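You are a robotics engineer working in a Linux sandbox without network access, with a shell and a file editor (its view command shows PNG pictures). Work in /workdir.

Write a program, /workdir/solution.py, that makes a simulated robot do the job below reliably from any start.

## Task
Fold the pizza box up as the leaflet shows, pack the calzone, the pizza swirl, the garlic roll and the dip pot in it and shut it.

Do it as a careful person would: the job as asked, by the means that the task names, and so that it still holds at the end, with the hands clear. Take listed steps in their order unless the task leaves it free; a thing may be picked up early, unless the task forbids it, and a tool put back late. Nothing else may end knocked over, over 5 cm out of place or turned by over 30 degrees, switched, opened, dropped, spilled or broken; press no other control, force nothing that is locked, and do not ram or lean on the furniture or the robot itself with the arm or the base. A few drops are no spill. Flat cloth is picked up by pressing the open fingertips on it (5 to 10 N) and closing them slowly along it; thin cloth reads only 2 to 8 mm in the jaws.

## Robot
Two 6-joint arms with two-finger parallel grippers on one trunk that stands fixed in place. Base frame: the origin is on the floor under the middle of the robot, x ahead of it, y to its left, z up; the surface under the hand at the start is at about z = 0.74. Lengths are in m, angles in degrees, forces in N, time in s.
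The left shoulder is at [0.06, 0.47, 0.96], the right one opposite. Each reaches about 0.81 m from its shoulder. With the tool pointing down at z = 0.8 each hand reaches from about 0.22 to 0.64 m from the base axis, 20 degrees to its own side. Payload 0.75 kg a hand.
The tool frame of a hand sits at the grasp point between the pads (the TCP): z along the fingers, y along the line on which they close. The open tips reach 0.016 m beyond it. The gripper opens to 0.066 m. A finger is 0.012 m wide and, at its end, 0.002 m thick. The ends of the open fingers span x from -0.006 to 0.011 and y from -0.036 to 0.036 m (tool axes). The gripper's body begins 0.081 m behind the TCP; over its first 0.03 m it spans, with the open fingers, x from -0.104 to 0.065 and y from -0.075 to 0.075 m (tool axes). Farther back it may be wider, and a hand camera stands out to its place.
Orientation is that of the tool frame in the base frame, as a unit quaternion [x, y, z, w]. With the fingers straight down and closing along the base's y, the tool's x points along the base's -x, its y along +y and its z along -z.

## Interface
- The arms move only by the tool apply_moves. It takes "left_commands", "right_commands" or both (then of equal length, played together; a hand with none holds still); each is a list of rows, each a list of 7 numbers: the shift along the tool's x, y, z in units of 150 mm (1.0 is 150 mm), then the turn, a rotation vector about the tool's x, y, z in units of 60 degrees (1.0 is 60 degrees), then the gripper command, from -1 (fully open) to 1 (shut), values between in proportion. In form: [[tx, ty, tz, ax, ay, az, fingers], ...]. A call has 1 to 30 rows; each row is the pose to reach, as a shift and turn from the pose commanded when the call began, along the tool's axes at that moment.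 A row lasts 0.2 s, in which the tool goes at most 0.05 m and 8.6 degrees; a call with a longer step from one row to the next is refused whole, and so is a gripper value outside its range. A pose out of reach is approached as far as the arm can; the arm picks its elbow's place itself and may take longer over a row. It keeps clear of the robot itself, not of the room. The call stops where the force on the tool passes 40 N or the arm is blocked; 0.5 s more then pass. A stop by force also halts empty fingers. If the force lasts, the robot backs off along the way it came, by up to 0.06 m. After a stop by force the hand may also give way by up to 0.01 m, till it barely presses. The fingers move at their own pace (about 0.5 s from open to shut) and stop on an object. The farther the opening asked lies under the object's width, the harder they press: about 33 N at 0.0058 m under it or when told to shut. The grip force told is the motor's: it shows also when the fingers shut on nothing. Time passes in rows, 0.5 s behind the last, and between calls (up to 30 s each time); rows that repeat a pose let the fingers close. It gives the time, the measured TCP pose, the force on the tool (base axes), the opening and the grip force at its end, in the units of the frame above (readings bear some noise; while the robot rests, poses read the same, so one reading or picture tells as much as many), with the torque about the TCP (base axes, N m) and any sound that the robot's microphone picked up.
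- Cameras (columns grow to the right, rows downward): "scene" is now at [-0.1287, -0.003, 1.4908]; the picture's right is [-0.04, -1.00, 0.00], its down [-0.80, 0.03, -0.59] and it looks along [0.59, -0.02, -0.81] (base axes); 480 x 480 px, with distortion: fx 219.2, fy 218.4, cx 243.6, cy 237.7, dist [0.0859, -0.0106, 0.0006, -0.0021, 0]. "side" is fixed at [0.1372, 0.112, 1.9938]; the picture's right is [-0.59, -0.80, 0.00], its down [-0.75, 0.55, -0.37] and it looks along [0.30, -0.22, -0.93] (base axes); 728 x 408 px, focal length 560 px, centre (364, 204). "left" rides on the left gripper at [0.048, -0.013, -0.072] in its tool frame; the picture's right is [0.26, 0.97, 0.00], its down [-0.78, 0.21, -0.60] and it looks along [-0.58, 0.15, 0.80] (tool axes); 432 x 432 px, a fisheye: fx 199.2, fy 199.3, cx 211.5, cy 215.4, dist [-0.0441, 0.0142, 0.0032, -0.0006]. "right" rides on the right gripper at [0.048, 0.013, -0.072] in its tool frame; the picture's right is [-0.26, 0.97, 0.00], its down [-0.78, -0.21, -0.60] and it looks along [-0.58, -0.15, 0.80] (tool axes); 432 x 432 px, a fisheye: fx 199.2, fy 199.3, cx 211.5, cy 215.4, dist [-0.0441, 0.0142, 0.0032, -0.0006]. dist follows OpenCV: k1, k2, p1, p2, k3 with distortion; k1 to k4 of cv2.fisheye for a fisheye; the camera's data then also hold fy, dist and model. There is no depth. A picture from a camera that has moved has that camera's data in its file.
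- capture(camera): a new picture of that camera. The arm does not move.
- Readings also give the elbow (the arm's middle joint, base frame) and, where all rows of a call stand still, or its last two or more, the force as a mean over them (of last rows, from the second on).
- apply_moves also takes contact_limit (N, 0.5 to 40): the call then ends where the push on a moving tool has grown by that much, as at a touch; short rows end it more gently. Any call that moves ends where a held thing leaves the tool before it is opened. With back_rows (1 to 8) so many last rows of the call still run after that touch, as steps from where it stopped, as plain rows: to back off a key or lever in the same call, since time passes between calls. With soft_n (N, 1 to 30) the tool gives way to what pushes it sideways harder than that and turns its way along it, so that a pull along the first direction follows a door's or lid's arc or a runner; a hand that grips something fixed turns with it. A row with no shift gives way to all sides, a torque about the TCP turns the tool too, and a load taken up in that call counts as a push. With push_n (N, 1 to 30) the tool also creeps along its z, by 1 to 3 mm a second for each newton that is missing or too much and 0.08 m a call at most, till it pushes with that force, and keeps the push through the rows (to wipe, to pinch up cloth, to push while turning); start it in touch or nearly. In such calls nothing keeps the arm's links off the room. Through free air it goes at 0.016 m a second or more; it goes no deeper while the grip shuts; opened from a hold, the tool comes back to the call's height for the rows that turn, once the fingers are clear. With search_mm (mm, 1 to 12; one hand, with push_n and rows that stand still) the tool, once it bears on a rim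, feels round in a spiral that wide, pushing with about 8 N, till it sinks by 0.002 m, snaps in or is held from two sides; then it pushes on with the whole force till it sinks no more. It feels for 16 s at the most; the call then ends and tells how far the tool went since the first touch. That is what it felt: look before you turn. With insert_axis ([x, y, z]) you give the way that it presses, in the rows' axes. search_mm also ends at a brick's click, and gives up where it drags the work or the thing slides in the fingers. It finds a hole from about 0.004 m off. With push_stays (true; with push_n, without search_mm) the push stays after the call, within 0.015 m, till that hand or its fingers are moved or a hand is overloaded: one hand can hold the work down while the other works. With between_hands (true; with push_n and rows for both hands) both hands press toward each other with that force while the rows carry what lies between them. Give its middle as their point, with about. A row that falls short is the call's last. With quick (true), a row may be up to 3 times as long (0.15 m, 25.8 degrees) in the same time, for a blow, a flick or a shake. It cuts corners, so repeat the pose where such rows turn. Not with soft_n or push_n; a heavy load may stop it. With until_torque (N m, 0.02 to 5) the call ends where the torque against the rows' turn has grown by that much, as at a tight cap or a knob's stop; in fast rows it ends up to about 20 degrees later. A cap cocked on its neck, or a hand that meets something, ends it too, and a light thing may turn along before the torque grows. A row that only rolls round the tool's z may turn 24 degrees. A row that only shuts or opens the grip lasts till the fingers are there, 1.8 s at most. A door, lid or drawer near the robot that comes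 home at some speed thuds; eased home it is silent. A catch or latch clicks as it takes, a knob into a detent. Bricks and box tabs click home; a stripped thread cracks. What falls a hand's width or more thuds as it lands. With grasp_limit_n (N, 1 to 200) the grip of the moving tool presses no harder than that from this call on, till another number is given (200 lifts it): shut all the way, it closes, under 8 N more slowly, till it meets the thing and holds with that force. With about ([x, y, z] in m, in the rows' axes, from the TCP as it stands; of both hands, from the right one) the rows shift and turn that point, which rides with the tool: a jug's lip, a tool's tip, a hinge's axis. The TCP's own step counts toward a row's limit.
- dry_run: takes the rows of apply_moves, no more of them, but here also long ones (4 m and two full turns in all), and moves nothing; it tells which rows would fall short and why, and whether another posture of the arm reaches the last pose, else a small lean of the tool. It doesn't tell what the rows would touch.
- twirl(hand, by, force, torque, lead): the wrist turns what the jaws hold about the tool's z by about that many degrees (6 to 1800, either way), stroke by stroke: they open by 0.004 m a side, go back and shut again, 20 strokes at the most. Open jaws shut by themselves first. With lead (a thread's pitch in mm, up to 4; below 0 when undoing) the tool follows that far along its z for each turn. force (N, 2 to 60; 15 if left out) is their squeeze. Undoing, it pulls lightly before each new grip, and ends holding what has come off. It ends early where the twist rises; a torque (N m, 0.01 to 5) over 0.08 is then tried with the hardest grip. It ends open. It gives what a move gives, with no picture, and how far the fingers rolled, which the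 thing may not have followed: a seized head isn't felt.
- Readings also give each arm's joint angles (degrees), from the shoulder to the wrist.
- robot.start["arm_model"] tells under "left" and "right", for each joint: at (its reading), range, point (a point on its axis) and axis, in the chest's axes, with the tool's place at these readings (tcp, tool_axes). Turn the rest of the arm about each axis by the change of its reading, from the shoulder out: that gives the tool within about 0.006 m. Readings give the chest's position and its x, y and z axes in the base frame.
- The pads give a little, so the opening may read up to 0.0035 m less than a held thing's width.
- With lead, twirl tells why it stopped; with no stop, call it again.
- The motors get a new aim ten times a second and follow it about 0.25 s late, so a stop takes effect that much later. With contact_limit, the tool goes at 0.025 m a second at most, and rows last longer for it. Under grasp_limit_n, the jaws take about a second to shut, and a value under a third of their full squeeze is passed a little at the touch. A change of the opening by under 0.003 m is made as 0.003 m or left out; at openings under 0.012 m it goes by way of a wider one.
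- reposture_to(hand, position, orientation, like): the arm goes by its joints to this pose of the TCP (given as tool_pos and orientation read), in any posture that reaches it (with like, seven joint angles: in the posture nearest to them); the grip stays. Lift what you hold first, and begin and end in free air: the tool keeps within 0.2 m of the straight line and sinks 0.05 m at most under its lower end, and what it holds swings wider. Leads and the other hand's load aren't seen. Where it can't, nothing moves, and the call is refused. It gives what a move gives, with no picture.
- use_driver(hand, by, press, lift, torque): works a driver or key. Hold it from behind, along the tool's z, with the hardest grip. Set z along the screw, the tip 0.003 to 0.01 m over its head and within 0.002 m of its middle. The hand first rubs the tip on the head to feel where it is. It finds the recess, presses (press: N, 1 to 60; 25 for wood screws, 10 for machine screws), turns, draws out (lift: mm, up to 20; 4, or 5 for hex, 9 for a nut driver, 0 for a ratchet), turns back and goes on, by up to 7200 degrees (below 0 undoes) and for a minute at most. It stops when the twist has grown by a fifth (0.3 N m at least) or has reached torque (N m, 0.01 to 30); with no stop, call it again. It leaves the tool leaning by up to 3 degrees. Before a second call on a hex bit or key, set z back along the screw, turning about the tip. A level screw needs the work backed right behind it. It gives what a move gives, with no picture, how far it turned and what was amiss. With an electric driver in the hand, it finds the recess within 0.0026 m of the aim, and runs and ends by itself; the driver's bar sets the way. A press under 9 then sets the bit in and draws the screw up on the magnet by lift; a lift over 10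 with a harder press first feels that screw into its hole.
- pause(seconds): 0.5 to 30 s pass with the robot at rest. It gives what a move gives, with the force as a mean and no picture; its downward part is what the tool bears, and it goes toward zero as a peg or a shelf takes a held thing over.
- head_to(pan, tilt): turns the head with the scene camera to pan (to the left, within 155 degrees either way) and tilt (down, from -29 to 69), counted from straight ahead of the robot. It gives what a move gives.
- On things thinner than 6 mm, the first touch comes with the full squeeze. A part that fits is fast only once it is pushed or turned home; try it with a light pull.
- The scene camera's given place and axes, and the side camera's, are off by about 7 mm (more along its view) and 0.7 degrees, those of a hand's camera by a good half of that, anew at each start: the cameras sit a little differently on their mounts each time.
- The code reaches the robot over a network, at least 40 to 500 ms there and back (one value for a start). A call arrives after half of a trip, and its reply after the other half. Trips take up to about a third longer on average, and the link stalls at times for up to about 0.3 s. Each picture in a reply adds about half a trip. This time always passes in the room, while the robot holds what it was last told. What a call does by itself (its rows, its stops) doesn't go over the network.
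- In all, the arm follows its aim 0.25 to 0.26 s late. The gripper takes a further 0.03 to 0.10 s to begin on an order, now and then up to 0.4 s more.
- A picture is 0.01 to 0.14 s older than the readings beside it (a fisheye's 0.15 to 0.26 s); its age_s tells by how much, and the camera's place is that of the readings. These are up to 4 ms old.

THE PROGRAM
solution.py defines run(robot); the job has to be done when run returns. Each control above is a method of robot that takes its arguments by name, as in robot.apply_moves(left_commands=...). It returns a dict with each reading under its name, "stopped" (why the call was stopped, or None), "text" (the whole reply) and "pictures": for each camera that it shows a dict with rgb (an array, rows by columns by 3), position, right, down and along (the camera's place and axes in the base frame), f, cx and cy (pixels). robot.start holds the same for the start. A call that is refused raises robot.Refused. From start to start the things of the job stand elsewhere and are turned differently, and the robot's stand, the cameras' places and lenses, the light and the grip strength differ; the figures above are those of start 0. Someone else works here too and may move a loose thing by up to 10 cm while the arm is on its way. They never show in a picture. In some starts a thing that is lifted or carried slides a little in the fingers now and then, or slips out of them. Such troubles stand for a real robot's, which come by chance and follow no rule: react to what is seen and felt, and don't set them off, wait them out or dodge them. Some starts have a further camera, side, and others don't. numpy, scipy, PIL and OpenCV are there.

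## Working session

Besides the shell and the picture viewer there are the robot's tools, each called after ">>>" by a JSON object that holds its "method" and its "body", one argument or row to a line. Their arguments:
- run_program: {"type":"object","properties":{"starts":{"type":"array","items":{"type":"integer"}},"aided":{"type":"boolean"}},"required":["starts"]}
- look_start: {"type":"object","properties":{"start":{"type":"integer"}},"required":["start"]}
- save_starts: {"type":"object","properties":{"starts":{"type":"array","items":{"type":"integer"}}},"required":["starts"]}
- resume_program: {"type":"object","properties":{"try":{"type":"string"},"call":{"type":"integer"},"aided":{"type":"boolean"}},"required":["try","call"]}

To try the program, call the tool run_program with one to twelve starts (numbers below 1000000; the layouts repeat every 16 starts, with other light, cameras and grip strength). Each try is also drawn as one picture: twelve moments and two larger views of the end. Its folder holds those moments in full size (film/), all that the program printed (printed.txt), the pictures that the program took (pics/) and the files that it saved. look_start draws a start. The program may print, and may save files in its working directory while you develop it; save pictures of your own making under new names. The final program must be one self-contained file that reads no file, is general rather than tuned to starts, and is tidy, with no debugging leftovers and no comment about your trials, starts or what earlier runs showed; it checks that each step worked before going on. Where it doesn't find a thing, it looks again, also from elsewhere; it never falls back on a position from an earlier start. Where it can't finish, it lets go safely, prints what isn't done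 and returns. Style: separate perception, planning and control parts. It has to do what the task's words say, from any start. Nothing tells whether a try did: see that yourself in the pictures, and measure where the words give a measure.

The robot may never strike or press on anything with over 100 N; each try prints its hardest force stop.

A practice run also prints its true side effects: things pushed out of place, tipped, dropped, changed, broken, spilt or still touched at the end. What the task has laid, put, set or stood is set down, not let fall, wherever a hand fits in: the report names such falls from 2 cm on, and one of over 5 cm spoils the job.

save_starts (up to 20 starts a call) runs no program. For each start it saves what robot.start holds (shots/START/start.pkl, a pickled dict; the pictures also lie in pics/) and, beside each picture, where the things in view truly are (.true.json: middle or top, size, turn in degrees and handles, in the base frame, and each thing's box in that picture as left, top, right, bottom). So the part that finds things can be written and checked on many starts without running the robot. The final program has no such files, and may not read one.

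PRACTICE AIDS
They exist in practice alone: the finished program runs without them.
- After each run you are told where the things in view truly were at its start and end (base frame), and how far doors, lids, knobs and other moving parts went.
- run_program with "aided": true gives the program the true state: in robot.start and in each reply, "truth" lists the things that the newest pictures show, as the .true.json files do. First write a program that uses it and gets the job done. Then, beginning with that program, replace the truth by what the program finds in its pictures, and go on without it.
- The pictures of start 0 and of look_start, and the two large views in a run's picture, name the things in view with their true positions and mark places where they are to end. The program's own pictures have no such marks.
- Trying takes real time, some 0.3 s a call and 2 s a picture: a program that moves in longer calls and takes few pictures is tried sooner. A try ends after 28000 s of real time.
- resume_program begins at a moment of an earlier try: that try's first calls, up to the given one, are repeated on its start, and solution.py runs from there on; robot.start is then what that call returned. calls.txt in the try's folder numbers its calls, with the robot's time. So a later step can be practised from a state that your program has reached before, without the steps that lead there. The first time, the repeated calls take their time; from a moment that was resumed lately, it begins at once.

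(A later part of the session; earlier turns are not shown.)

>>> {"method": "run_program", "body": {
  "starts": [74,67,64,66,69,72,76,77,78,79],
  "aided": true
}}

```text
start 74: the program ran to its end; ended at 986 s after 514 calls; force stops 0; side effects: none; picture: runs/084_start74/film.png
truly, at the start (base frame, m): pizza box middle [0.366, -0.258, 0.741], turned -176.0 degrees; calzone middle [0.264, 0.057, 0.762], turned -87.0 degrees; pizza box inside top [0.366, -0.259, 0.743], turned -176.0 degrees; pizza swirl middle [0.344, 0.053, 0.76], turned -53.0 degrees; garlic roll middle [0.424, 0.05, 0.762], turned -93.0 degrees; dip pot middle [0.501, 0.046, 0.762], turned -83.0 degrees; pizza box front wall middle [0.359, -0.137, 0.741], turned to -0.0 degrees (shut 90.0, open 0.0); pizza box right side middle [0.251, -0.265, 0.741], turned to 0.0 degrees (shut 90.0, open 0.0); pizza box wall top middle [0.357, -0.11, 0.741], turned to -0.0 degrees (shut 90.0, open 0.0); pizza box left side middle [0.482, -0.25, 0.741], turned to 0.0 degrees (shut 90.0, open 0.0); pizza box right front ear middle [0.243, -0.143, 0.741], turned to -0.0 degrees (shut 90.0, open 0.0); pizza box back wall middle [0.374, -0.378, 0.741], turned to -0.0 degrees (shut 90.0, open 0.0); pizza box inner wall middle [0.355, -0.083, 0.741], turned to 0.0 degrees (shut 90.0, open 0.0); cooling board middle [0.384, 0.052, 0.745], turned -93.0 degrees; pizza box left front ear middle [0.474, -0.128, 0.741], turned to -0.0 degrees (shut 90.0, open 0.0); pizza box right back ear middle [0.258, -0.385, 0.741], turned to 0.0 degrees (shut 90.0, open 0.0)
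truly, at the end (base frame, m): pizza box middle [0.31, -0.325, 0.742], turned 172.0 degrees; calzone middle [0.264, 0.057, 0.762], turned -87.0 degrees; pizza box inside top [0.309, -0.327, 0.743], turned 172.0 degrees; pizza swirl middle [0.344, 0.053, 0.76], turned -53.0 degrees; garlic roll middle [0.424, 0.05, 0.762], turned -93.0 degrees; dip pot middle [0.501, 0.046, 0.762], turned -83.0 degrees; pizza box left back ear middle [0.361, -0.429, 0.767], turned to 84.1 degrees (shut 90.0, open 0.0); pizza box right back ear middle [0.23, -0.411, 0.768], turned to 84.9 degrees (shut 90.0, open 0.0); pizza box back wall middle [0.293, -0.445, 0.742], turned to -0.0 degrees (shut 90.0, open 0.0); pizza box lid middle [0.277, -0.559, 0.741], turned to 0.1 degrees (shut 90.0, open 0.0); pizza box left lid wing middle [0.381, -0.577, 0.742], turned to 0.2 degrees (shut 90.0, open 0.0); pizza box left side middle [0.401, -0.338, 0.766], turned to 87.9 degrees (shut 90.0, open 0.0); folded class t-shirt middle [0.376, 0.273, 0.791], turned -90.0 degrees; folded class t-shirt middle [0.378, 0.28, 0.771], turned -89.0 degrees; pizza box right side middle [0.217, -0.312, 0.766], turned to 85.1 degrees (shut 90.0, open 0.0); pizza box right lid wing middle [0.172, -0.548, 0.742], turned to 0.2 degrees (shut 90.0, open 0.0)
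truly, parts that move: pizza box front wall turns from 90 (shut) to 0 (open) degrees: -0 at the start, -2.5 to 1 on the way, -0.4 at the end; pizza box right side turns from 90 (shut) to 0 (open) degrees: 0 at the start, 0 to 158.3 on the way, 85.1 at the end; pizza box wall top turns from 90 (shut) to 0 (open) degrees: -0 at the start, -0.1 to 0.7 on the way, 0 at the end; pizza box left side turns from 90 (shut) to 0 (open) degrees: 0 at the start, 0 to 146.5 on the way, 87.9 at the end; pizza box right front ear turns from 90 (shut) to 0 (open) degrees: -0 at the start, -65.7 to 163.7 on the way, 84.6 at the end; pizza box back wall turns from 90 (shut) to 0 (open) degrees: -0 at the start, -1.9 to 0.5 on the way, -0 at the end; pizza box inner wall turns from 90 (shut) to 0 (open) degrees: 0 at the start, 0 to 1.4 on the way, 0.3 at the end; pizza box left front ear turns from 90 (shut) to 0 (open) degrees: -0 at the start, -24.5 to 160.8 on the way, 83.9 at the end
FAIL lock the front wall 494 the right arm fell short station
FAIL lock the front wall 502 the right arm fell short station
FAIL lock the front wall 510 the right arm fell short station
514 t986 END lock the front wall  | nS=85 fS=88 nFE=85 fFE=84 nBE=85 fBE=84 box 310 -325 742 yaw -8 tilt 0
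wall 617

start 67: the program ran to its end; ended at 2527 s after 1210 calls; force stops 0; side effects: none; picture: runs/084_start67/film.png
truly, at the start (base frame, m): pizza box middle [0.374, -0.164, 0.741], turned 170.0 degrees; calzone middle [0.332, 0.126, 0.762], turned -81.0 degrees; pizza box inside top [0.374, -0.166, 0.743], turned 170.0 degrees; pizza swirl middle [0.412, 0.13, 0.76], turned -47.0 degrees; garlic roll middle [0.492, 0.135, 0.762], turned -87.0 degrees; dip pot middle [0.57, 0.139, 0.762], turned -77.0 degrees; pizza box front wall middle [0.395, -0.045, 0.741], turned to -0.0 degrees (shut 90.0, open 0.0); pizza box wall top middle [0.399, -0.018, 0.741], turned to -0.0 degrees (shut 90.0, open 0.0); pizza box right front ear middle [0.281, -0.024, 0.741], turned to -0.0 degrees (shut 90.0, open 0.0); pizza box right side middle [0.26, -0.144, 0.741], turned to 0.0 degrees (shut 90.0, open 0.0); pizza box inner wall middle [0.404, 0.009, 0.741], turned to 0.0 degrees (shut 90.0, open 0.0); folded class t-shirt middle [0.426, 0.323, 0.791], turned -90.0 degrees; folded class t-shirt middle [0.428, 0.33, 0.771], turned -89.0 degrees; cooling board middle [0.452, 0.133, 0.745], turned -87.0 degrees; pizza box left front ear middle [0.509, -0.063, 0.741], turned to -0.0 degrees (shut 90.0, open 0.0); pizza box left side middle [0.488, -0.184, 0.741], turned to 0.0 degrees (shut 90.0, open 0.0)
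truly, at the end (base frame, m): pizza box middle [0.335, -0.073, 0.741], turned -173.0 degrees; calzone middle [0.291, -0.054, 0.755], turned -81.0 degrees; pizza box inside top [0.335, -0.075, 0.743], turned -173.0 degrees; pizza swirl middle [0.365, -0.03, 0.753], turned -77.0 degrees; garlic roll middle [0.375, -0.102, 0.755], turned -117.0 degrees; dip pot middle [0.311, -0.129, 0.755], turned -112.0 degrees; folded class t-shirt middle [0.426, 0.323, 0.791], turned -90.0 degrees; folded class t-shirt middle [0.428, 0.33, 0.771], turned -89.0 degrees; folded class t-shirt middle [0.416, 0.324, 0.75], turned -91.0 degrees; pizza box back wall middle [0.346, -0.17, 0.766], turned to 88.2 degrees (shut 90.0, open 0.0); pizza box right back ear middle [0.281, -0.173, 0.766], turned to 91.1 degrees (shut 90.0, open 0.0); pizza box left back ear middle [0.41, -0.158, 0.766], turned to 90.1 degrees (shut 90.0, open 0.0)
truly, parts that move: pizza box front wall turns from 90 (shut) to 0 (open) degrees: -0 at the start, -2.6 to 90.7 on the way, 89.5 at the end; pizza box wall top turns from 90 (shut) to 0 (open) degrees: -0 at the start, -0.1 to 97.9 on the way, 82.4 at the end; pizza box right front ear turns from 90 (shut) to 0 (open) degrees: -0 at the start, -69.1 to 162 on the way, 89.6 at the end; pizza box right side turns from 90 (shut) to 0 (open) degrees: 0 at the start, 0 to 159.4 on the way, 89.3 at the end; pizza box inner wall turns from 90 (shut) to 0 (open) degrees: 0 at the start, 0 to 109.3 on the way, 96.7 at the end; pizza box left front ear turns from 90 (shut) to 0 (open) degrees: -0 at the start, -33.8 to 160.7 on the way, 89.6 at the end; pizza box left side turns from 90 (shut) to 0 (open) degrees: 0 at the start, 0 to 149.5 on the way, 89.7 at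 the end; pizza box back wall turns from 90 (shut) to 0 (open) degrees: -0 at the start, -1.4 to 90.6 on the way, 88.2 at the end
1210 t2526 END shut the lid  | FW=90 WT=82 nFE=90 nS=89 IW=97 fFE=90 fS=90 BW=88 nBE=91 FL=87 LID=93 fW=88 nW=88 fBE=90 box 335 -73 741 yaw 7 tilt 0
wall 1633

start 64: the program ran to its end; ended at 2342 s after 1371 calls; force stops 1, the hardest at 40 N; side effects: none; picture: runs/084_start64/film.png
truly, at the start (base frame, m): pizza box middle [0.423, -0.202, 0.741], turned -170.0 degrees; calzone middle [0.406, 0.088, 0.762], turned -84.0 degrees; pizza box inside top [0.424, -0.204, 0.743], turned -170.0 degrees; pizza swirl middle [0.486, 0.088, 0.76], turned -50.0 degrees; garlic roll middle [0.566, 0.088, 0.762], turned -90.0 degrees; dip pot middle [0.644, 0.089, 0.762], turned -80.0 degrees; pizza box inner wall middle [0.394, -0.03, 0.741], turned to 0.0 degrees (shut 90.0, open 0.0); pizza box right front ear middle [0.289, -0.101, 0.741], turned to -0.0 degrees (shut 90.0, open 0.0); pizza box right side middle [0.309, -0.221, 0.741], turned to 0.0 degrees (shut 90.0, open 0.0); pizza box wall top middle [0.399, -0.056, 0.741], turned to -0.0 degrees (shut 90.0, open 0.0); pizza box front wall middle [0.403, -0.083, 0.741], turned to -0.0 degrees (shut 90.0, open 0.0); cooling board middle [0.526, 0.088, 0.745], turned -90.0 degrees; folded class t-shirt middle [0.526, 0.273, 0.791], turned -90.0 degrees; pizza box left front ear middle [0.517, -0.062, 0.741], turned to -0.0 degrees (shut 90.0, open 0.0); pizza box right back ear middle [0.33, -0.34, 0.741], turned to 0.0 degrees (shut 90.0, open 0.0); folded class t-shirt middle [0.528, 0.28, 0.771], turned -89.0 degrees
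truly, at the end (base frame, m): pizza box middle [0.374, -0.099, 0.741], turned -170.0 degrees; calzone middle [0.331, -0.087, 0.755], turned -84.0 degrees; pizza box inside top [0.374, -0.101, 0.743], turned -170.0 degrees; pizza swirl middle [0.402, -0.055, 0.753], turned -78.0 degrees; garlic roll middle [0.414, -0.124, 0.755], turned -117.0 degrees; dip pot middle [0.352, -0.152, 0.755], turned -104.0 degrees; folded class t-shirt middle [0.526, 0.273, 0.791], turned -90.0 degrees; folded class t-shirt middle [0.528, 0.28, 0.771], turned -89.0 degrees; pizza box right back ear middle [0.326, -0.202, 0.766], turned to 89.5 degrees (shut 90.0, open 0.0); pizza box back wall middle [0.39, -0.195, 0.766], turned to 87.4 degrees (shut 90.0, open 0.0); folded class t-shirt middle [0.516, 0.274, 0.75], turned -91.0 degrees; pizza box left back ear middle [0.453, -0.18, 0.766], turned to 89.4 degrees (shut 90.0, open 0.0)
truly, parts that move: pizza box inner wall turns from 90 (shut) to 0 (open) degrees: 0 at the start, 0 to 109.5 on the way, 97.5 at the end; pizza box right front ear turns from 90 (shut) to 0 (open) degrees: -0 at the start, -69.1 to 161.7 on the way, 89.6 at the end; pizza box right side turns from 90 (shut) to 0 (open) degrees: 0 at the start, 0 to 159.4 on the way, 89.6 at the end; pizza box wall top turns from 90 (shut) to 0 (open) degrees: -0 at the start, -0.1 to 98.4 on the way, 81.5 at the end; pizza box front wall turns from 90 (shut) to 0 (open) degrees: -0 at the start, -1.1 to 90.7 on the way, 89.5 at the end; pizza box left front ear turns from 90 (shut) to 0 (open) degrees: -0 at the start, -23.7 to 162.2 on the way, 89.6 at the end; pizza box right back ear turns from 90 (shut) to 0 (open) degrees: 0 at the start, -69.5 to 160.8 on the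 way, 89.5 at the end; pizza box back wall turns from 90 (shut) to 0 (open) degrees: -0 at the start, -1.9 to 90.5 on the way, 87.4 at the end
FAIL lock the front wall 586 the box is not where it was look
LOST 1256
1371 t2342 END shut the lid  | IW=98 nFE=90 nS=90 WT=82 FW=90 fFE=90 nBE=90 BW=87 fS=89 nW=90 LID=93 FL=86 fW=91 fBE=89 box 374 -99 741 yaw 10 tilt 0
wall 1631

start 66: the program ran to its end; ended at 2253 s after 1300 calls; force stops 0; side effects: none; picture: runs/084_start66/film.png
truly, at the start (base frame, m): pizza box middle [0.405, -0.221, 0.741], turned -179.0 degrees; calzone middle [0.265, 0.125, 0.762], turned -87.0 degrees; pizza box inside top [0.405, -0.222, 0.743], turned -179.0 degrees; pizza swirl middle [0.345, 0.121, 0.76], turned -53.0 degrees; garlic roll middle [0.425, 0.118, 0.762], turned -93.0 degrees; dip pot middle [0.503, 0.114, 0.762], turned -83.0 degrees; pizza box right side middle [0.29, -0.224, 0.741], turned to 0.0 degrees (shut 90.0, open 0.0); cooling board middle [0.385, 0.119, 0.745], turned -93.0 degrees; pizza box front wall middle [0.402, -0.1, 0.741], turned to -0.0 degrees (shut 90.0, open 0.0); pizza box wall top middle [0.402, -0.073, 0.741], turned to -0.0 degrees (shut 90.0, open 0.0); pizza box right front ear middle [0.287, -0.101, 0.741], turned to -0.0 degrees (shut 90.0, open 0.0); pizza box inner wall middle [0.401, -0.046, 0.741], turned to 0.0 degrees (shut 90.0, open 0.0); pizza box left side middle [0.521, -0.218, 0.741], turned to 0.0 degrees (shut 90.0, open 0.0); folded class t-shirt middle [0.426, 0.323, 0.791], turned -90.0 degrees; pizza box back wall middle [0.409, -0.342, 0.741], turned to -0.0 degrees (shut 90.0, open 0.0); pizza box right back ear middle [0.293, -0.344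, 0.741], turned to 0.0 degrees (shut 90.0, open 0.0)
truly, at the end (base frame, m): pizza box middle [0.335, -0.08, 0.741], turned -176.0 degrees; calzone middle [0.296, -0.06, 0.755], turned -79.0 degrees; pizza box inside top [0.335, -0.082, 0.743], turned -176.0 degrees; pizza swirl middle [0.369, -0.034, 0.753], turned -79.0 degrees; garlic roll middle [0.371, -0.099, 0.755], turned -133.0 degrees; dip pot middle [0.31, -0.131, 0.755], turned -115.0 degrees; folded class t-shirt middle [0.426, 0.323, 0.791], turned -90.0 degrees; folded class t-shirt middle [0.428, 0.33, 0.771], turned -89.0 degrees; folded class t-shirt middle [0.416, 0.324, 0.75], turned -91.0 degrees; pizza box back wall middle [0.342, -0.177, 0.766], turned to 88.0 degrees (shut 90.0, open 0.0); pizza box right back ear middle [0.277, -0.177, 0.766], turned to 90.3 degrees (shut 90.0, open 0.0); pizza box left back ear middle [0.406, -0.168, 0.766], turned to 90.3 degrees (shut 90.0, open 0.0)
truly, parts that move: pizza box right side turns from 90 (shut) to 0 (open) degrees: 0 at the start, 0 to 159.1 on the way, 89.3 at the end; pizza box front wall turns from 90 (shut) to 0 (open) degrees: -0 at the start, -1.3 to 90.8 on the way, 89.5 at the end; pizza box wall top turns from 90 (shut) to 0 (open) degrees: -0 at the start, -0.2 to 98.4 on the way, 81.3 at the end; pizza box right front ear turns from 90 (shut) to 0 (open) degrees: -0 at the start, -68.2 to 162.3 on the way, 89.6 at the end; pizza box inner wall turns from 90 (shut) to 0 (open) degrees: 0 at the start, 0 to 108.9 on the way, 97.7 at the end; pizza box left side turns from 90 (shut) to 0 (open) degrees: 0 at the start, 0 to 146.2 on the way, 89.3 at the end; pizza box back wall turns from 90 (shut) to 0 (open) degrees: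 -0 at the start, -1.6 to 90.5 on the way, 88 at the end; pizza box right back ear turns from 90 (shut) to 0 (open) degrees: 0 at the start, -68.7 to 160 on the way, 90.3 at the end
FAIL turn in the near back ear 416 the right hand does not hold the card check_pinch
FAIL turn in the near back ear 448 the right hand does not hold the card check_pinch
1300 t2253 END shut the lid  | nS=89 FW=90 WT=81 nFE=90 IW=98 fS=89 BW=88 nBE=90 fFE=90 nW=88 LID=93 FL=87 fW=90 fBE=90 box 335 -80 741 yaw 4 tilt 0
wall 1502

start 69: the program ran to its end; ended at 2561 s after 1293 calls; force stops 0; side effects: none; picture: runs/084_start69/film.png
truly, at the start (base frame, m): pizza box middle [0.423, -0.162, 0.741], turned 179.0 degrees; calzone middle [0.254, 0.104, 0.762], turned -80.0 degrees; pizza box inside top [0.423, -0.163, 0.743], turned 179.0 degrees; pizza swirl middle [0.334, 0.11, 0.76], turned -46.0 degrees; garlic roll middle [0.414, 0.116, 0.762], turned -86.0 degrees; dip pot middle [0.492, 0.122, 0.762], turned -76.0 degrees; folded class t-shirt middle [0.426, 0.323, 0.791], turned -90.0 degrees; cooling board middle [0.374, 0.113, 0.745], turned -86.0 degrees; folded class t-shirt middle [0.428, 0.33, 0.771], turned -89.0 degrees; folded class t-shirt middle [0.416, 0.324, 0.75], turned -91.0 degrees; pizza box inner wall middle [0.425, 0.013, 0.741], turned to 0.0 degrees (shut 90.0, open 0.0); pizza box wall top middle [0.425, -0.014, 0.741], turned to -0.0 degrees (shut 90.0, open 0.0); pizza box right side middle [0.307, -0.16, 0.741], turned to 0.0 degrees (shut 90.0, open 0.0); pizza box right front ear middle [0.309, -0.038, 0.741], turned to -0.0 degrees (shut 90.0, open 0.0); pizza box front wall middle [0.424, -0.041, 0.741], turned to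 -0.0 degrees (shut 90.0, open 0.0); pizza box left front ear middle [0.54, -0.041, 0.741], turned to -0.0 degrees (shut 90.0, open 0.0)
truly, at the end (base frame, m): pizza box middle [0.344, -0.079, 0.741], turned -172.0 degrees; calzone middle [0.303, -0.06, 0.755], turned -69.0 degrees; pizza box inside top [0.345, -0.08, 0.743], turned -172.0 degrees; pizza swirl middle [0.375, -0.035, 0.753], turned -65.0 degrees; garlic roll middle [0.385, -0.104, 0.755], turned -122.0 degrees; dip pot middle [0.322, -0.13, 0.755], turned -103.0 degrees; folded class t-shirt middle [0.426, 0.323, 0.791], turned -90.0 degrees; folded class t-shirt middle [0.428, 0.33, 0.771], turned -89.0 degrees; folded class t-shirt middle [0.416, 0.324, 0.75], turned -91.0 degrees; pizza box right back ear middle [0.293, -0.18, 0.766], turned to 89.6 degrees (shut 90.0, open 0.0); pizza box back wall middle [0.358, -0.175, 0.766], turned to 87.4 degrees (shut 90.0, open 0.0); pizza box left back ear middle [0.421, -0.162, 0.766], turned to 89.6 degrees (shut 90.0, open 0.0)
truly, parts that move: pizza box inner wall turns from 90 (shut) to 0 (open) degrees: 0 at the start, 0 to 109.5 on the way, 95.5 at the end; pizza box wall top turns from 90 (shut) to 0 (open) degrees: -0 at the start, -0.1 to 98.5 on the way, 83.6 at the end; pizza box right side turns from 90 (shut) to 0 (open) degrees: 0 at the start, 0 to 156.7 on the way, 89.8 at the end; pizza box right front ear turns from 90 (shut) to 0 (open) degrees: -0 at the start, -59.8 to 161.1 on the way, 89.6 at the end; pizza box front wall turns from 90 (shut) to 0 (open) degrees: -0 at the start, -1.5 to 90.6 on the way, 89.4 at the end; pizza box left front ear turns from 90 (shut) to 0 (open) degrees: -0 at the start, -33.6 to 161.8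 on the way, 89.6 at the end; pizza box right back ear turns from 90 (shut) to 0 (open) degrees: 0 at the start, -60.3 to 161.5 on the way, 89.6 at the end; pizza box lid flap turns from 90 (shut) to 0 (open) degrees: 0 at the start, -11.3 to 124.6 on the way, 86.9 at the end
FAIL turn in the near back ear 426 the right hand does not hold the card check_pinch
1293 t2560 END shut the lid  | IW=96 WT=84 nS=90 nFE=90 FW=89 fFE=90 nBE=90 FL=87 nW=90 LID=93 fW=90 BW=87 fBE=90 fS=90 box 344 -79 741 yaw 8 tilt 0
wall 1631

start 72: the program ran to its end; ended at 2311 s after 1348 calls; force stops 0; side effects: none; picture: runs/084_start72/film.png
truly, at the start (base frame, m): pizza box middle [0.319, -0.23, 0.741], turned 171.0 degrees; calzone middle [0.284, 0.087, 0.762], turned -88.0 degrees; pizza box inside top [0.319, -0.232, 0.743], turned 171.0 degrees; pizza swirl middle [0.364, 0.082, 0.76], turned -54.0 degrees; garlic roll middle [0.444, 0.077, 0.762], turned -94.0 degrees; dip pot middle [0.522, 0.073, 0.762], turned -84.0 degrees; cooling board middle [0.404, 0.08, 0.745], turned -94.0 degrees; folded class t-shirt middle [0.376, 0.273, 0.791], turned -90.0 degrees; pizza box leaflet middle [0.599, -0.313, 0.873], turned -93.0 degrees; folded class t-shirt middle [0.378, 0.28, 0.771], turned -89.0 degrees; folded class t-shirt middle [0.366, 0.274, 0.75], turned -91.0 degrees; pizza box inner wall middle [0.347, -0.058, 0.741], turned to 0.0 degrees (shut 90.0, open 0.0); pizza box left side middle [0.433, -0.249, 0.741], turned to 0.0 degrees (shut 90.0, open 0.0); pizza box left back ear middle [0.413, -0.368, 0.741], turned to 0.0 degrees (shut 90.0, open 0.0); pizza box wall top middle [0.343, -0.084, 0.741], turned to -0.0 degrees (shut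 90.0, open 0.0); pizza box back wall middle [0.299, -0.349, 0.741], turned to -0.0 degrees (shut 90.0, open 0.0)
truly, at the end (base frame, m): pizza box middle [0.331, -0.103, 0.741], turned -174.0 degrees; calzone middle [0.289, -0.083, 0.755], turned -72.0 degrees; pizza box inside top [0.331, -0.105, 0.743], turned -174.0 degrees; pizza swirl middle [0.362, -0.059, 0.753], turned -76.0 degrees; garlic roll middle [0.372, -0.13, 0.755], turned -115.0 degrees; dip pot middle [0.305, -0.155, 0.755], turned -111.0 degrees; folded class t-shirt middle [0.376, 0.273, 0.791], turned -90.0 degrees; folded class t-shirt middle [0.378, 0.28, 0.771], turned -89.0 degrees; folded class t-shirt middle [0.366, 0.274, 0.75], turned -91.0 degrees; pizza box leaflet middle [0.601, -0.312, 0.873], turned -92.0 degrees; pizza box back wall middle [0.34, -0.2, 0.766], turned to 87.6 degrees (shut 90.0, open 0.0); pizza box right back ear middle [0.275, -0.202, 0.766], turned to 89.7 degrees (shut 90.0, open 0.0); pizza box left back ear middle [0.404, -0.19, 0.766], turned to 89.7 degrees (shut 90.0, open 0.0)
truly, parts that move: pizza box inner wall turns from 90 (shut) to 0 (open) degrees: 0 at the start, 0 to 106 on the way, 96.7 at the end; pizza box left side turns from 90 (shut) to 0 (open) degrees: 0 at the start, 0 to 147.3 on the way, 89.3 at the end; pizza box left back ear turns from 90 (shut) to 0 (open) degrees: 0 at the start, -27.6 to 162.3 on the way, 89.7 at the end; pizza box wall top turns from 90 (shut) to 0 (open) degrees: -0 at the start, -0.1 to 98.3 on the way, 82.4 at the end; pizza box back wall turns from 90 (shut) to 0 (open) degrees: -0 at the start, -1.1 to 90.5 on the way, 87.6 at the end; pizza box left front ear turns from 90 (shut) to 0 (open)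 degrees: -0 at the start, -27.1 to 163 on the way, 89.6 at the end; pizza box front wall turns from 90 (shut) to 0 (open) degrees: -0 at the start, -2.7 to 90.7 on the way, 89.4 at the end; pizza box left lid wing turns from 90 (shut) to 0 (open) degrees: 0 at the start, 0 to 159.5 on the way, 89.4 at the end
1348 t2311 END shut the lid  | IW=97 fS=89 fBE=90 WT=82 BW=88 fFE=90 FW=89 fW=89 LID=93 FL=87 nW=90 nBE=90 nFE=90 nS=89 box 331 -103 741 yaw 6 tilt 0
wall 1531

start 76: the program ran to its end; ended at 2012 s after 1184 calls; force stops 0; side effects: none; picture: runs/084_start76/film.png
truly, at the start (base frame, m): pizza box middle [0.434, -0.255, 0.741], turned 166.0 degrees; calzone middle [0.354, 0.08, 0.762], turned -82.0 degrees; pizza box inside top [0.434, -0.257, 0.743], turned 166.0 degrees; pizza swirl middle [0.434, 0.082, 0.76], turned -48.0 degrees; garlic roll middle [0.514, 0.085, 0.762], turned -88.0 degrees; dip pot middle [0.592, 0.087, 0.762], turned -78.0 degrees; pizza box right side middle [0.322, -0.227, 0.741], turned to 0.0 degrees (shut 90.0, open 0.0); pizza box back wall middle [0.405, -0.373, 0.741], turned to -0.0 degrees (shut 90.0, open 0.0); pizza box right back ear middle [0.293, -0.344, 0.741], turned to 0.0 degrees (shut 90.0, open 0.0); pizza box left side middle [0.546, -0.283, 0.741], turned to 0.0 degrees (shut 90.0, open 0.0); pizza box front wall middle [0.464, -0.138, 0.741], turned to -0.0 degrees (shut 90.0, open 0.0); pizza box right front ear middle [0.352, -0.109, 0.741], turned to -0.0 degrees (shut 90.0, open 0.0); pizza box left back ear middle [0.517, -0.4, 0.741], turned to 0.0 degrees (shut 90.0, open 0.0); pizza box wall top middle [0.47, -0.112, 0.741], turned to -0.0 degrees (shut 90.0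, open 0.0); pizza box lid middle [0.377, -0.485, 0.741], turned to 0.0 degrees (shut 90.0, open 0.0); pizza box inner wall middle [0.477, -0.086, 0.741], turned to 0.0 degrees (shut 90.0, open 0.0)
truly, at the end (base frame, m): pizza box middle [0.334, -0.099, 0.741], turned -170.0 degrees; calzone middle [0.293, -0.079, 0.755], turned -79.0 degrees; pizza box inside top [0.334, -0.1, 0.743], turned -170.0 degrees; pizza swirl middle [0.363, -0.054, 0.753], turned -72.0 degrees; garlic roll middle [0.374, -0.126, 0.755], turned -114.0 degrees; dip pot middle [0.312, -0.153, 0.755], turned -105.0 degrees; folded class t-shirt middle [0.476, 0.273, 0.791], turned -90.0 degrees; folded class t-shirt middle [0.478, 0.28, 0.771], turned -89.0 degrees; folded class t-shirt middle [0.466, 0.274, 0.75], turned -91.0 degrees; pizza box right back ear middle [0.287, -0.202, 0.766], turned to 90.2 degrees (shut 90.0, open 0.0); pizza box back wall middle [0.351, -0.195, 0.766], turned to 88.0 degrees (shut 90.0, open 0.0); pizza box left back ear middle [0.414, -0.179, 0.765], turned to 89.5 degrees (shut 90.0, open 0.0)
truly, parts that move: pizza box right side turns from 90 (shut) to 0 (open) degrees: 0 at the start, 0 to 156.3 on the way, 89.4 at the end; pizza box back wall turns from 90 (shut) to 0 (open) degrees: -0 at the start, -1.4 to 90.5 on the way, 88 at the end; pizza box right back ear turns from 90 (shut) to 0 (open) degrees: 0 at the start, -59.6 to 160.9 on the way, 90.2 at the end; pizza box left side turns from 90 (shut) to 0 (open) degrees: 0 at the start, 0 to 154.6 on the way, 90.2 at the end; pizza box front wall turns from 90 (shut) to 0 (open) degrees: -0 at the start, -0.9 to 90.8 on the way, 89.5 at the end; pizza box right front ear turns from 90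 (shut) to 0 (open) degrees: -0 at the start, -59.2 to 162.7 on the way, 89.6 at the end; pizza box left back ear turns from 90 (shut) to 0 (open) degrees: 0 at the start, -53.3 to 163.7 on the way, 89.5 at the end; pizza box wall top turns from 90 (shut) to 0 (open) degrees: -0 at the start, -0.1 to 98.4 on the way, 80.9 at the end
1184 t2012 END shut the lid  | nS=89 BW=88 nBE=90 fS=90 FW=90 nFE=90 fBE=90 WT=81 LID=93 IW=98 nW=90 FL=87 fW=90 fFE=90 box 334 -99 741 yaw 10 tilt 0
wall 1383

start 77: the program ran to its end; ended at 2196 s after 1222 calls; force stops 2, the hardest at 46 N; side effects: none; picture: runs/084_start77/film.png
truly, at the start (base frame, m): pizza box middle [0.322, -0.173, 0.741], turned 175.0 degrees; calzone middle [0.228, 0.151, 0.762], turned -81.0 degrees; pizza box inside top [0.322, -0.175, 0.743], turned 175.0 degrees; pizza swirl middle [0.307, 0.155, 0.76], turned -47.0 degrees; garlic roll middle [0.387, 0.16, 0.762], turned -87.0 degrees; dip pot middle [0.465, 0.165, 0.762], turned -77.0 degrees; pizza box left side middle [0.437, -0.184, 0.741], turned to 0.0 degrees (shut 90.0, open 0.0); pizza box left front ear middle [0.448, -0.062, 0.741], turned to -0.0 degrees (shut 90.0, open 0.0); pizza box front wall middle [0.333, -0.053, 0.741], turned to -0.0 degrees (shut 90.0, open 0.0); pizza box wall top middle [0.336, -0.025, 0.741], turned to -0.0 degrees (shut 90.0, open 0.0); pizza box leaflet middle [0.603, -0.211, 0.873], turned -89.0 degrees; pizza box inner wall middle [0.338, 0.001, 0.741], turned to 0.0 degrees (shut 90.0, open 0.0); cooling board middle [0.347, 0.158, 0.745], turned -87.0 degrees; pizza box left back ear middle [0.426, -0.303, 0.741], turned to 0.0 degrees (shut 90.0, open 0.0); folded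 class t-shirt middle [0.376, 0.373, 0.791], turned -90.0 degrees; pizza box back wall middle [0.311, -0.293, 0.741], turned to -0.0 degrees (shut 90.0, open 0.0)
truly, at the end (base frame, m): pizza box middle [0.356, -0.056, 0.741], turned -174.0 degrees; calzone middle [0.309, -0.038, 0.755], turned -78.0 degrees; pizza box inside top [0.356, -0.058, 0.743], turned -174.0 degrees; pizza swirl middle [0.385, -0.015, 0.753], turned 1.0 degrees; dip pot middle [0.332, -0.112, 0.755], turned -123.0 degrees; folded class t-shirt middle [0.376, 0.373, 0.791], turned -90.0 degrees; folded class t-shirt middle [0.378, 0.38, 0.771], turned -89.0 degrees; folded class t-shirt middle [0.366, 0.374, 0.75], turned -91.0 degrees; pizza box right back ear middle [0.301, -0.155, 0.766], turned to 90.6 degrees (shut 90.0, open 0.0); pizza box back wall middle [0.366, -0.153, 0.766], turned to 89.0 degrees (shut 90.0, open 0.0); cooling board middle [0.347, 0.158, 0.745], turned -87.0 degrees; pizza box leaflet middle [0.603, -0.211, 0.873], turned -89.0 degrees
truly, parts that move: pizza box left side turns from 90 (shut) to 0 (open) degrees: 0 at the start, 0 to 146.5 on the way, 89.2 at the end; pizza box left front ear turns from 90 (shut) to 0 (open) degrees: -0 at the start, -24.6 to 163 on the way, 89.6 at the end; pizza box front wall turns from 90 (shut) to 0 (open) degrees: -0 at the start, -3.1 to 90.7 on the way, 89.5 at the end; pizza box wall top turns from 90 (shut) to 0 (open) degrees: -0 at the start, -0.1 to 97.8 on the way, 81 at the end; pizza box inner wall turns from 90 (shut) to 0 (open) degrees: 0 at the start, 0 to 105.1 on the way, 98 at the end; pizza box left back ear turns from 90 (shut) to 0 (open) degrees: 0 at the start, -25 to 165.7 on the way, 90.6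 at the end; pizza box back wall turns from 90 (shut) to 0 (open) degrees: -0 at the start, -0.9 to 90.5 on the way, 89 at the end; pizza box lid flap turns from 90 (shut) to 0 (open) degrees: 0 at the start, -12.3 to 125.1 on the way, 88.6 at the end
LOST 1066
1222 t2195 END shut the lid  | fS=89 fFE=90 FW=90 WT=81 IW=98 fBE=91 BW=89 FL=89 LID=92 fW=90 nW=90 nBE=91 nFE=90 nS=89 box 356 -56 741 yaw 6 tilt 0
wall 1486

start 78: the program ran to its end; ended at 2576 s after 1504 calls; force stops 2, the hardest at 40 N; side effects: none; picture: runs/084_start78/film.png
truly, at the start (base frame, m): pizza box middle [0.445, -0.104, 0.741], turned 144.0 degrees; calzone middle [0.39, 0.231, 0.762], turned -84.0 degrees; pizza box inside top [0.444, -0.105, 0.743], turned 144.0 degrees; pizza swirl middle [0.47, 0.231, 0.76], turned -50.0 degrees; garlic roll middle [0.55, 0.231, 0.762], turned -90.0 degrees; dip pot middle [0.628, 0.231, 0.762], turned -80.0 degrees; pizza box right side middle [0.351, -0.037, 0.741], turned to 0.0 degrees (shut 90.0, open 0.0); pizza box right back ear middle [0.282, -0.134, 0.741], turned to 0.0 degrees (shut 90.0, open 0.0); cooling board middle [0.51, 0.231, 0.745], turned -90.0 degrees; pizza box right front ear middle [0.423, 0.063, 0.741], turned to -0.0 degrees (shut 90.0, open 0.0); folded class t-shirt middle [0.526, 0.423, 0.791], turned -90.0 degrees; pizza box back wall middle [0.375, -0.202, 0.741], turned to -0.0 degrees (shut 90.0, open 0.0); pizza box front wall middle [0.516, -0.006, 0.741], turned to -0.0 degrees (shut 90.0, open 0.0); folded class t-shirt middle [0.528, 0.43, 0.771], turned -89.0 degrees; pizza box wall top middle [0.532, 0.016, 0.741], turned to -0.0 degrees (shut 90.0, open 0.0); folded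 class t-shirt middle [0.516, 0.424, 0.75], turned -91.0 degrees
truly, at the end (base frame, m): pizza box middle [0.392, -0.019, 0.741], turned -171.0 degrees; calzone middle [0.351, -0.003, 0.755], turned -73.0 degrees; pizza box inside top [0.392, -0.021, 0.743], turned -171.0 degrees; pizza swirl middle [0.421, 0.024, 0.753], turned -92.0 degrees; garlic roll middle [0.433, -0.044, 0.755], turned -129.0 degrees; dip pot middle [0.372, -0.075, 0.755], turned -125.0 degrees; folded class t-shirt middle [0.526, 0.423, 0.791], turned -90.0 degrees; folded class t-shirt middle [0.528, 0.43, 0.771], turned -89.0 degrees; folded class t-shirt middle [0.516, 0.424, 0.75], turned -91.0 degrees; cooling board middle [0.51, 0.231, 0.745], turned -90.0 degrees
truly, parts that move: pizza box right side turns from 90 (shut) to 0 (open) degrees: 0 at the start, 0 to 146 on the way, 89.2 at the end; pizza box right back ear turns from 90 (shut) to 0 (open) degrees: 0 at the start, -23.7 to 161.9 on the way, 90.2 at the end; pizza box right front ear turns from 90 (shut) to 0 (open) degrees: -0 at the start, -23.3 to 160.1 on the way, 89.6 at the end; pizza box back wall turns from 90 (shut) to 0 (open) degrees: -0 at the start, -1 to 90.5 on the way, 88.1 at the end; pizza box front wall turns from 90 (shut) to 0 (open) degrees: -0 at the start, -0.9 to 90.7 on the way, 89.5 at the end; pizza box wall top turns from 90 (shut) to 0 (open) degrees: -0 at the start, -0.2 to 98.4 on the way, 80.7 at the end; pizza box inner wall turns from 90 (shut) to 0 (open) degrees: 0 at the start, -0.1 to 109 on the way, 98.3 at the end; pizza box lid flap turns from 90 (shut) to 0 (open) degrees: 0 at the start, -15.3 to 125.4 on the way, 87.5 at the end
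1504 t2576 END shut the lid  | nS=89 nBE=90 nFE=90 BW=88 FW=90 WT=81 IW=98 FL=88 fW=89 LID=92 fBE=90 nW=90 fFE=90 fS=90 box 392 -19 741 yaw 9 tilt 0
wall 1737

start 79: the program ran to its end; ended at 1366 s after 656 calls; force stops 2, the hardest at 58 N; side effects: pizza box is still touched; picture: runs/084_start79/film.png
truly, at the start (base frame, m): pizza box middle [0.323, -0.243, 0.741], turned -180.0 degrees; calzone middle [0.253, 0.069, 0.762], turned -89.0 degrees; pizza box inside top [0.323, -0.244, 0.743], turned -180.0 degrees; pizza swirl middle [0.333, 0.062, 0.76], turned -55.0 degrees; garlic roll middle [0.412, 0.056, 0.762], turned -95.0 degrees; dip pot middle [0.49, 0.05, 0.762], turned -85.0 degrees; pizza box left side middle [0.438, -0.242, 0.741], turned to 0.0 degrees (shut 90.0, open 0.0); pizza box leaflet middle [0.636, -0.286, 0.873], turned -105.0 degrees; folded class t-shirt middle [0.376, 0.273, 0.791], turned -90.0 degrees; cooling board middle [0.372, 0.059, 0.745], turned -95.0 degrees; pizza box left back ear middle [0.438, -0.363, 0.741], turned to 0.0 degrees (shut 90.0, open 0.0); pizza box left front ear middle [0.438, -0.12, 0.741], turned to -0.0 degrees (shut 90.0, open 0.0); folded class t-shirt middle [0.378, 0.28, 0.771], turned -89.0 degrees; folded class t-shirt middle [0.366, 0.274, 0.75], turned -91.0 degrees; pizza box back wall middle [0.323, -0.364, 0.741], turned to -0.0 degrees (shut 90.0, open 0.0); pizza box front wall middle [0.322, -0.122, 0.741], turned to -0.0 degrees (shut 90.0, open 0.0)
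truly, at the end (base frame, m): pizza box middle [0.246, -0.326, 0.812], turned -144.0 degrees; calzone middle [0.253, 0.069, 0.762], turned -89.0 degrees; pizza box inside top [0.248, -0.327, 0.813], turned -144.0 degrees; pizza swirl middle [0.333, 0.062, 0.76], turned -55.0 degrees; garlic roll middle [0.412, 0.056, 0.762], turned -95.0 degrees; dip pot middle [0.49, 0.05, 0.762], turned -85.0 degrees; pizza box right back ear middle [0.244, -0.48, 0.838], turned to 2.1 degrees (shut 90.0, open 0.0); pizza box right lid wing middle [0.297, -0.583, 0.804], turned to 0.1 degrees (shut 90.0, open 0.0); pizza box back wall middle [0.313, -0.425, 0.793], turned to 1.5 degrees (shut 90.0, open 0.0); pizza box lid middle [0.378, -0.519, 0.779], turned to 1.8 degrees (shut 90.0, open 0.0); pizza box right side middle [0.177, -0.382, 0.858], turned to 75.0 degrees (shut 90.0, open 0.0); pizza box left back ear middle [0.393, -0.37, 0.792], turned to -0.6 degrees (shut 90.0, open 0.0); pizza box left lid wing middle [0.463, -0.461, 0.753], turned to 1.4 degrees (shut 90.0, open 0.0); pizza box lid flap middle [0.441, -0.61, 0.766], turned to -0.1 degrees (shut 90.0, open 0.0); pizza box left side middle [0.327, -0.272, 0.813], turned to 84.4 degrees (shut 90.0, open 0.0); folded class t-shirt middle [0.376, 0.273, 0.791], turned -90.0 degrees
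truly, parts that move: pizza box left side turns from 90 (shut) to 0 (open) degrees: 0 at the start, 0 to 142.4 on the way, 84.4 at the end; pizza box left back ear turns from 90 (shut) to 0 (open) degrees: 0 at the start, -13.6 to 0.1 on the way, -0.6 at the end; pizza box left front ear turns from 90 (shut) to 0 (open) degrees: -0 at the start, -13.3 to -0 on the way, -0.3 at the end; pizza box back wall turns from 90 (shut) to 0 (open) degrees: -0 at the start, -2.6 to 1.5 on the way, 1.5 at the end; pizza box front wall turns from 90 (shut) to 0 (open) degrees: -0 at the start, -3.5 to 0.9 on the way, 0.5 at the end; pizza box wall top turns from 90 (shut) to 0 (open) degrees: -0 at the start, -0 to 0.8 on the way, 0.4 at the end; pizza box inner wall turns from 90 (shut) to 0 (open) degrees: 0 at the start, 0 to 1.8 on the way, 0.6 at the end; pizza box right side turns from 90 (shut) to 0 (open) degrees: 0 at the start, 0 to 154 on the way, 75 at the end
FAIL turn in the near back ear 628 the right arm stopped in row 2 (right hand): the force on the tool pas settle
FAIL turn in the near back ear 645 the box is not where it was look
FAIL turn in the near back ear 656 the box is not where it was look
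656 t1365 END turn in the near back ear  | fS=84 BW=2 nS=75 LID=2 fW=1 nBE=2 nFE=-24 box 246 -326 812 yaw 36 tilt 17
wall 819
```

```bash
cd /workdir; tail -42 runs/084_start74/detail.txt | cut -c1-220; echo; grep -n "lever from\|FAIL\|station\|STOP\|BAD\|done" runs/084_start79/detail.txt | cut -c1-200
```

```text
338 t604 look 2 at [ 385.  -388.     5.6] moved [-4.2  5.5  1.3] err [-2.3 -5.3 -0.8] nS 71(+3) 
341 t608 look 1 at [ 385.  -388.     5.6] moved [2.3 5.3 0.8] err [-1.8 -5.1 -0.7] 
361 t676 look 2 at [ 389. -371.    5.] moved [2. 2. 1.] err [-2.6 -5.3 -1.2] nFE -36(+0) nBE -37(+0) nW 0(+1) nS 90(-0) 
361 t676 nS=90 fS=87 nFE=-36 fFE=-11 nBE=-37 fBE=-11 box 389 -371 741 yaw 5 tilt 0
361 t676 done fold up the near side
361 t676 station Ear [ 386.4 -376.3    3.8] -> [ 347. -220.    4.]
364 t682 look 1 at [ 389. -371.    5.] moved [2.6 5.3 1.2] err [-2.6 -4.6 -1.2] 
381 t712 look 1 at [ 346.  -217.     4.7] moved [-1.   3.   0.7] err [ 2.4 -4.8 -0.3] 
389 t726 look 1 at [ 346.  -216.     4.7] moved [-2.4  5.8  0.3] err [-3.9 -5.9 -0.7] nBE -37(+4) 
405 t761 look 1 at [ 341.  -216.     3.8] moved [-1.1  5.9 -0.2] err [ 0.8 -4.7 -1.3] nBE 85(+1) 
405 t761 FW=-2 nS=89 fS=87 nFE=-36 fFE=-11 nBE=85 fBE=-11 box 341 -216 742 yaw 4 tilt 0
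405 t761 done turn in the near back ear
408 t767 look 1 at [ 341. -216.    4.] moved [-0.8  4.7  1.5] err [ 1.1 -5.2 -1.4] fBE -11(+0) 
424 t801 look 1 at [ 342. -215.    4.] moved [-0.1  6.2  1.4] err [ 1.  -5.7 -1. ] fBE 84(+0) 
424 t801 nS=89 fS=88 nFE=-36 fFE=-11 nBE=85 fBE=84 box 342 -215 742 yaw 4 tilt 0
424 t801 done turn in the far back ear
427 t809 look 1 at [ 342.  -215.     3.8] moved [-1.   5.7  0.8] err [ 0.3 -4.6 -1. ] nFE -36(+1) 
432 TEXT right hand out of reach, approached as far as the arm can: row 2 (row 2: the arm would meet the robot's body; 
433 TEXT right hand out of reach, approached as far as the arm can: row 1 (row 1: the arm would meet the robot's body; 
434 TEXT right hand out of reach, approached as far as the arm can: row 1 (row 1: the arm would meet the robot's body; 
444 t845 look 1 at [ 346.  -216.     4.4] moved [3.7 3.6 1.6] err [ 0.2 -4.9 -0.7] nFE 85(-1) 
444 t845 nS=85 fS=88 nFE=85 BW=-2 fFE=-11 nBE=85 fBE=84 box 346 -216 742 yaw 4 tilt 0
444 t845 done turn in the near front ear
444 t845 station Ear [ 346.2 -220.9    3.7] -> [ 313. -326.   -8.]
449 t859 look 1 at [ 346.  -216.     4.5] moved [-0.2  4.9  0.8] err [ 0.5 -2.3 -0.9] 
466 t888 look 1 at [ 312.  -324.    -7.2] moved [-1.   2.   0.8] err [ 0.5 -6.7 -0.6] 
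474 t901 look 1 at [ 312.  -324.    -7.2] moved [-0.5  6.7  0.6] err [-1.1 -4.9 -0.8] fFE -11(+1) 
488 t930 look 1 at [ 310.  -325.    -7.9] moved [-0.9  3.9  0.2] err [-0.8 -4.9 -1. ] fFE 84(-0) 
488 t930 nS=85 fS=88 nFE=85 fFE=84 nBE=85 fBE=84 box 310 -325 742 yaw -8 tilt 0
488 t930 done turn in the far front ear
489 t932 station Handle [ 309.2 -329.9   -8.8] -> [ 387. -394.    4.]
493 t943 look 1 at [ 310.  -325.    -7.9] moved [0.8 4.9 1. ] err [-2.3 -3.7 -0.9] 
494 TEXT right hand out of reach, approached as far as the arm can: row 1 (row 1: the arm would meet the robot's body; 
494 t945 FAIL lock the front wall the right arm fell short ['fold_front', 'approach', 'station'] nS=85 fS=88 nFE=85 fFE=84 nBE=85 fBE=84 box 310 -325 742 yaw -8 tilt 0
498 t954 station Handle [ 307.7 -328.7   -8.8] -> [ 387. -394.    4.]
501 t959 look 1 at [ 310.  -325.    -7.9] moved [2.3 3.7 0.9] err [-2.  -3.8 -1. ] nS 85(+2) 
502 TEXT right hand out of reach, approached as far as the arm can: row 1 (row 1: the arm would meet the robot's body; 
502 t961 FAIL lock the front wall the right arm fell short ['fold_front', 'approach', 'station'] nS=85 fS=88 nFE=85 fFE=84 nBE=85 fBE=84 box 310 -325 742 yaw -8 tilt 0
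506 t970 station Handle [ 308.  -328.8   -8.9] -> [ 387. -394.    4.]
509 t975 look 1 at [ 310.  -325.    -7.9] moved [2.  3.8 1. ] err [-2.4 -3.8 -0.9] nS 85(+2) 
510 TEXT right hand out of reach, approached as far as the arm can: row 1 (row 1: the arm would meet the robot's body; 
510 t977 FAIL lock the front wall the right arm fell short ['fold_front', 'approach', 'station'] nS=85 fS=88 nFE=85 fFE=84 nBE=85 fBE=84 box 310 -325 742 yaw -8 tilt 0

2:71 t157 done survey the table
4:102 t216 lever from 75 fS 0>42>20 d -1 1 0
7:132 t275 lever from 111 fS 20>61>33 d -7 2 -2
10:162 t333 lever from 141 fS 33>119>68 d -3 1 -0
15:191 t426 done fold up the far side
16:191 t426 station Prise [ 308.1 -238.9   -1.1] -> [ 400. -253.  -20.]
20:223 t482 lever from 208 nS 0>3>0 d -1 0 -0
24:251 t534 lever from 233 nS 0>3>0 d 3 -1 0
28:283 t592 lever from 261 nS 0>9>0 d 2 -1 0
32:306 STOP stopped in row 1 (right hand): the force on the tool passed its limit at 44 N (the readings are from after the
33:308 t640 lever from 293 nS 0>4>0 d 3 1 0
37:333 t687 lever from 318 nS 0>4>0 d -1 -3 -0
41:361 t740 lever from 343 nS 0>3>0 d 4 0 0
45:385 t788 lever from 371 nS 0>3>0 d 1 -1 -0
49:415 t841 lever from 395 nS 0>5>0 d 1 0 0
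53:442 t892 lever from 425 nS 0>4>0 d 2 -1 -0
57:476 t952 lever from 452 nS 0>15>1 d 1 1 1
61:511 t1015 lever from 486 nS 1>32>13 d -1 3 1
64:542 t1074 lever from 521 nS 13>53>27 d 3 0 -0
67:571 t1130 lever from 551 nS 27>86>44 d 4 -2 -0
72:596 t1220 done fold up the near side
73:596 t1220 station Ear [ 396.2 -246.2  -21.9] -> [ 373. -207.   -4.]
76:623 t1277 look 1 at [ 378. -207.   -4.] moved [ 2.4 -1.5 -0.2] err [-8.9  2.3  0.7] nBE -29(+31) BAD
77:628 STOP stopped in row 2 (right hand): the force on the tool passed its limit at 58 N (the readings are from after the
78:628 t1286 FAIL turn in the near back ear the right arm stopped in row 2 (right hand): the force on the tool passed its limit at 58 N (the readings are from after the stop); the commanded pose is no
80:645 t1333 FAIL turn in the near back ear the box is not where it was ['turn_ear', 'inspect', 'look'] fS=84 BW=2 nS=75 LID=2 fW=1 nBE=2 nFE=-24 box 246 -326 812 yaw 36 tilt 17
81:656 t1365 FAIL turn in the near back ear the box is not where it was ['turn_ear', 'inspect', 'look'] fS=84 BW=2 nS=75 LID=2 fW=1 nBE=2 nFE=-24 box 246 -326 812 yaw 36 tilt 17
```

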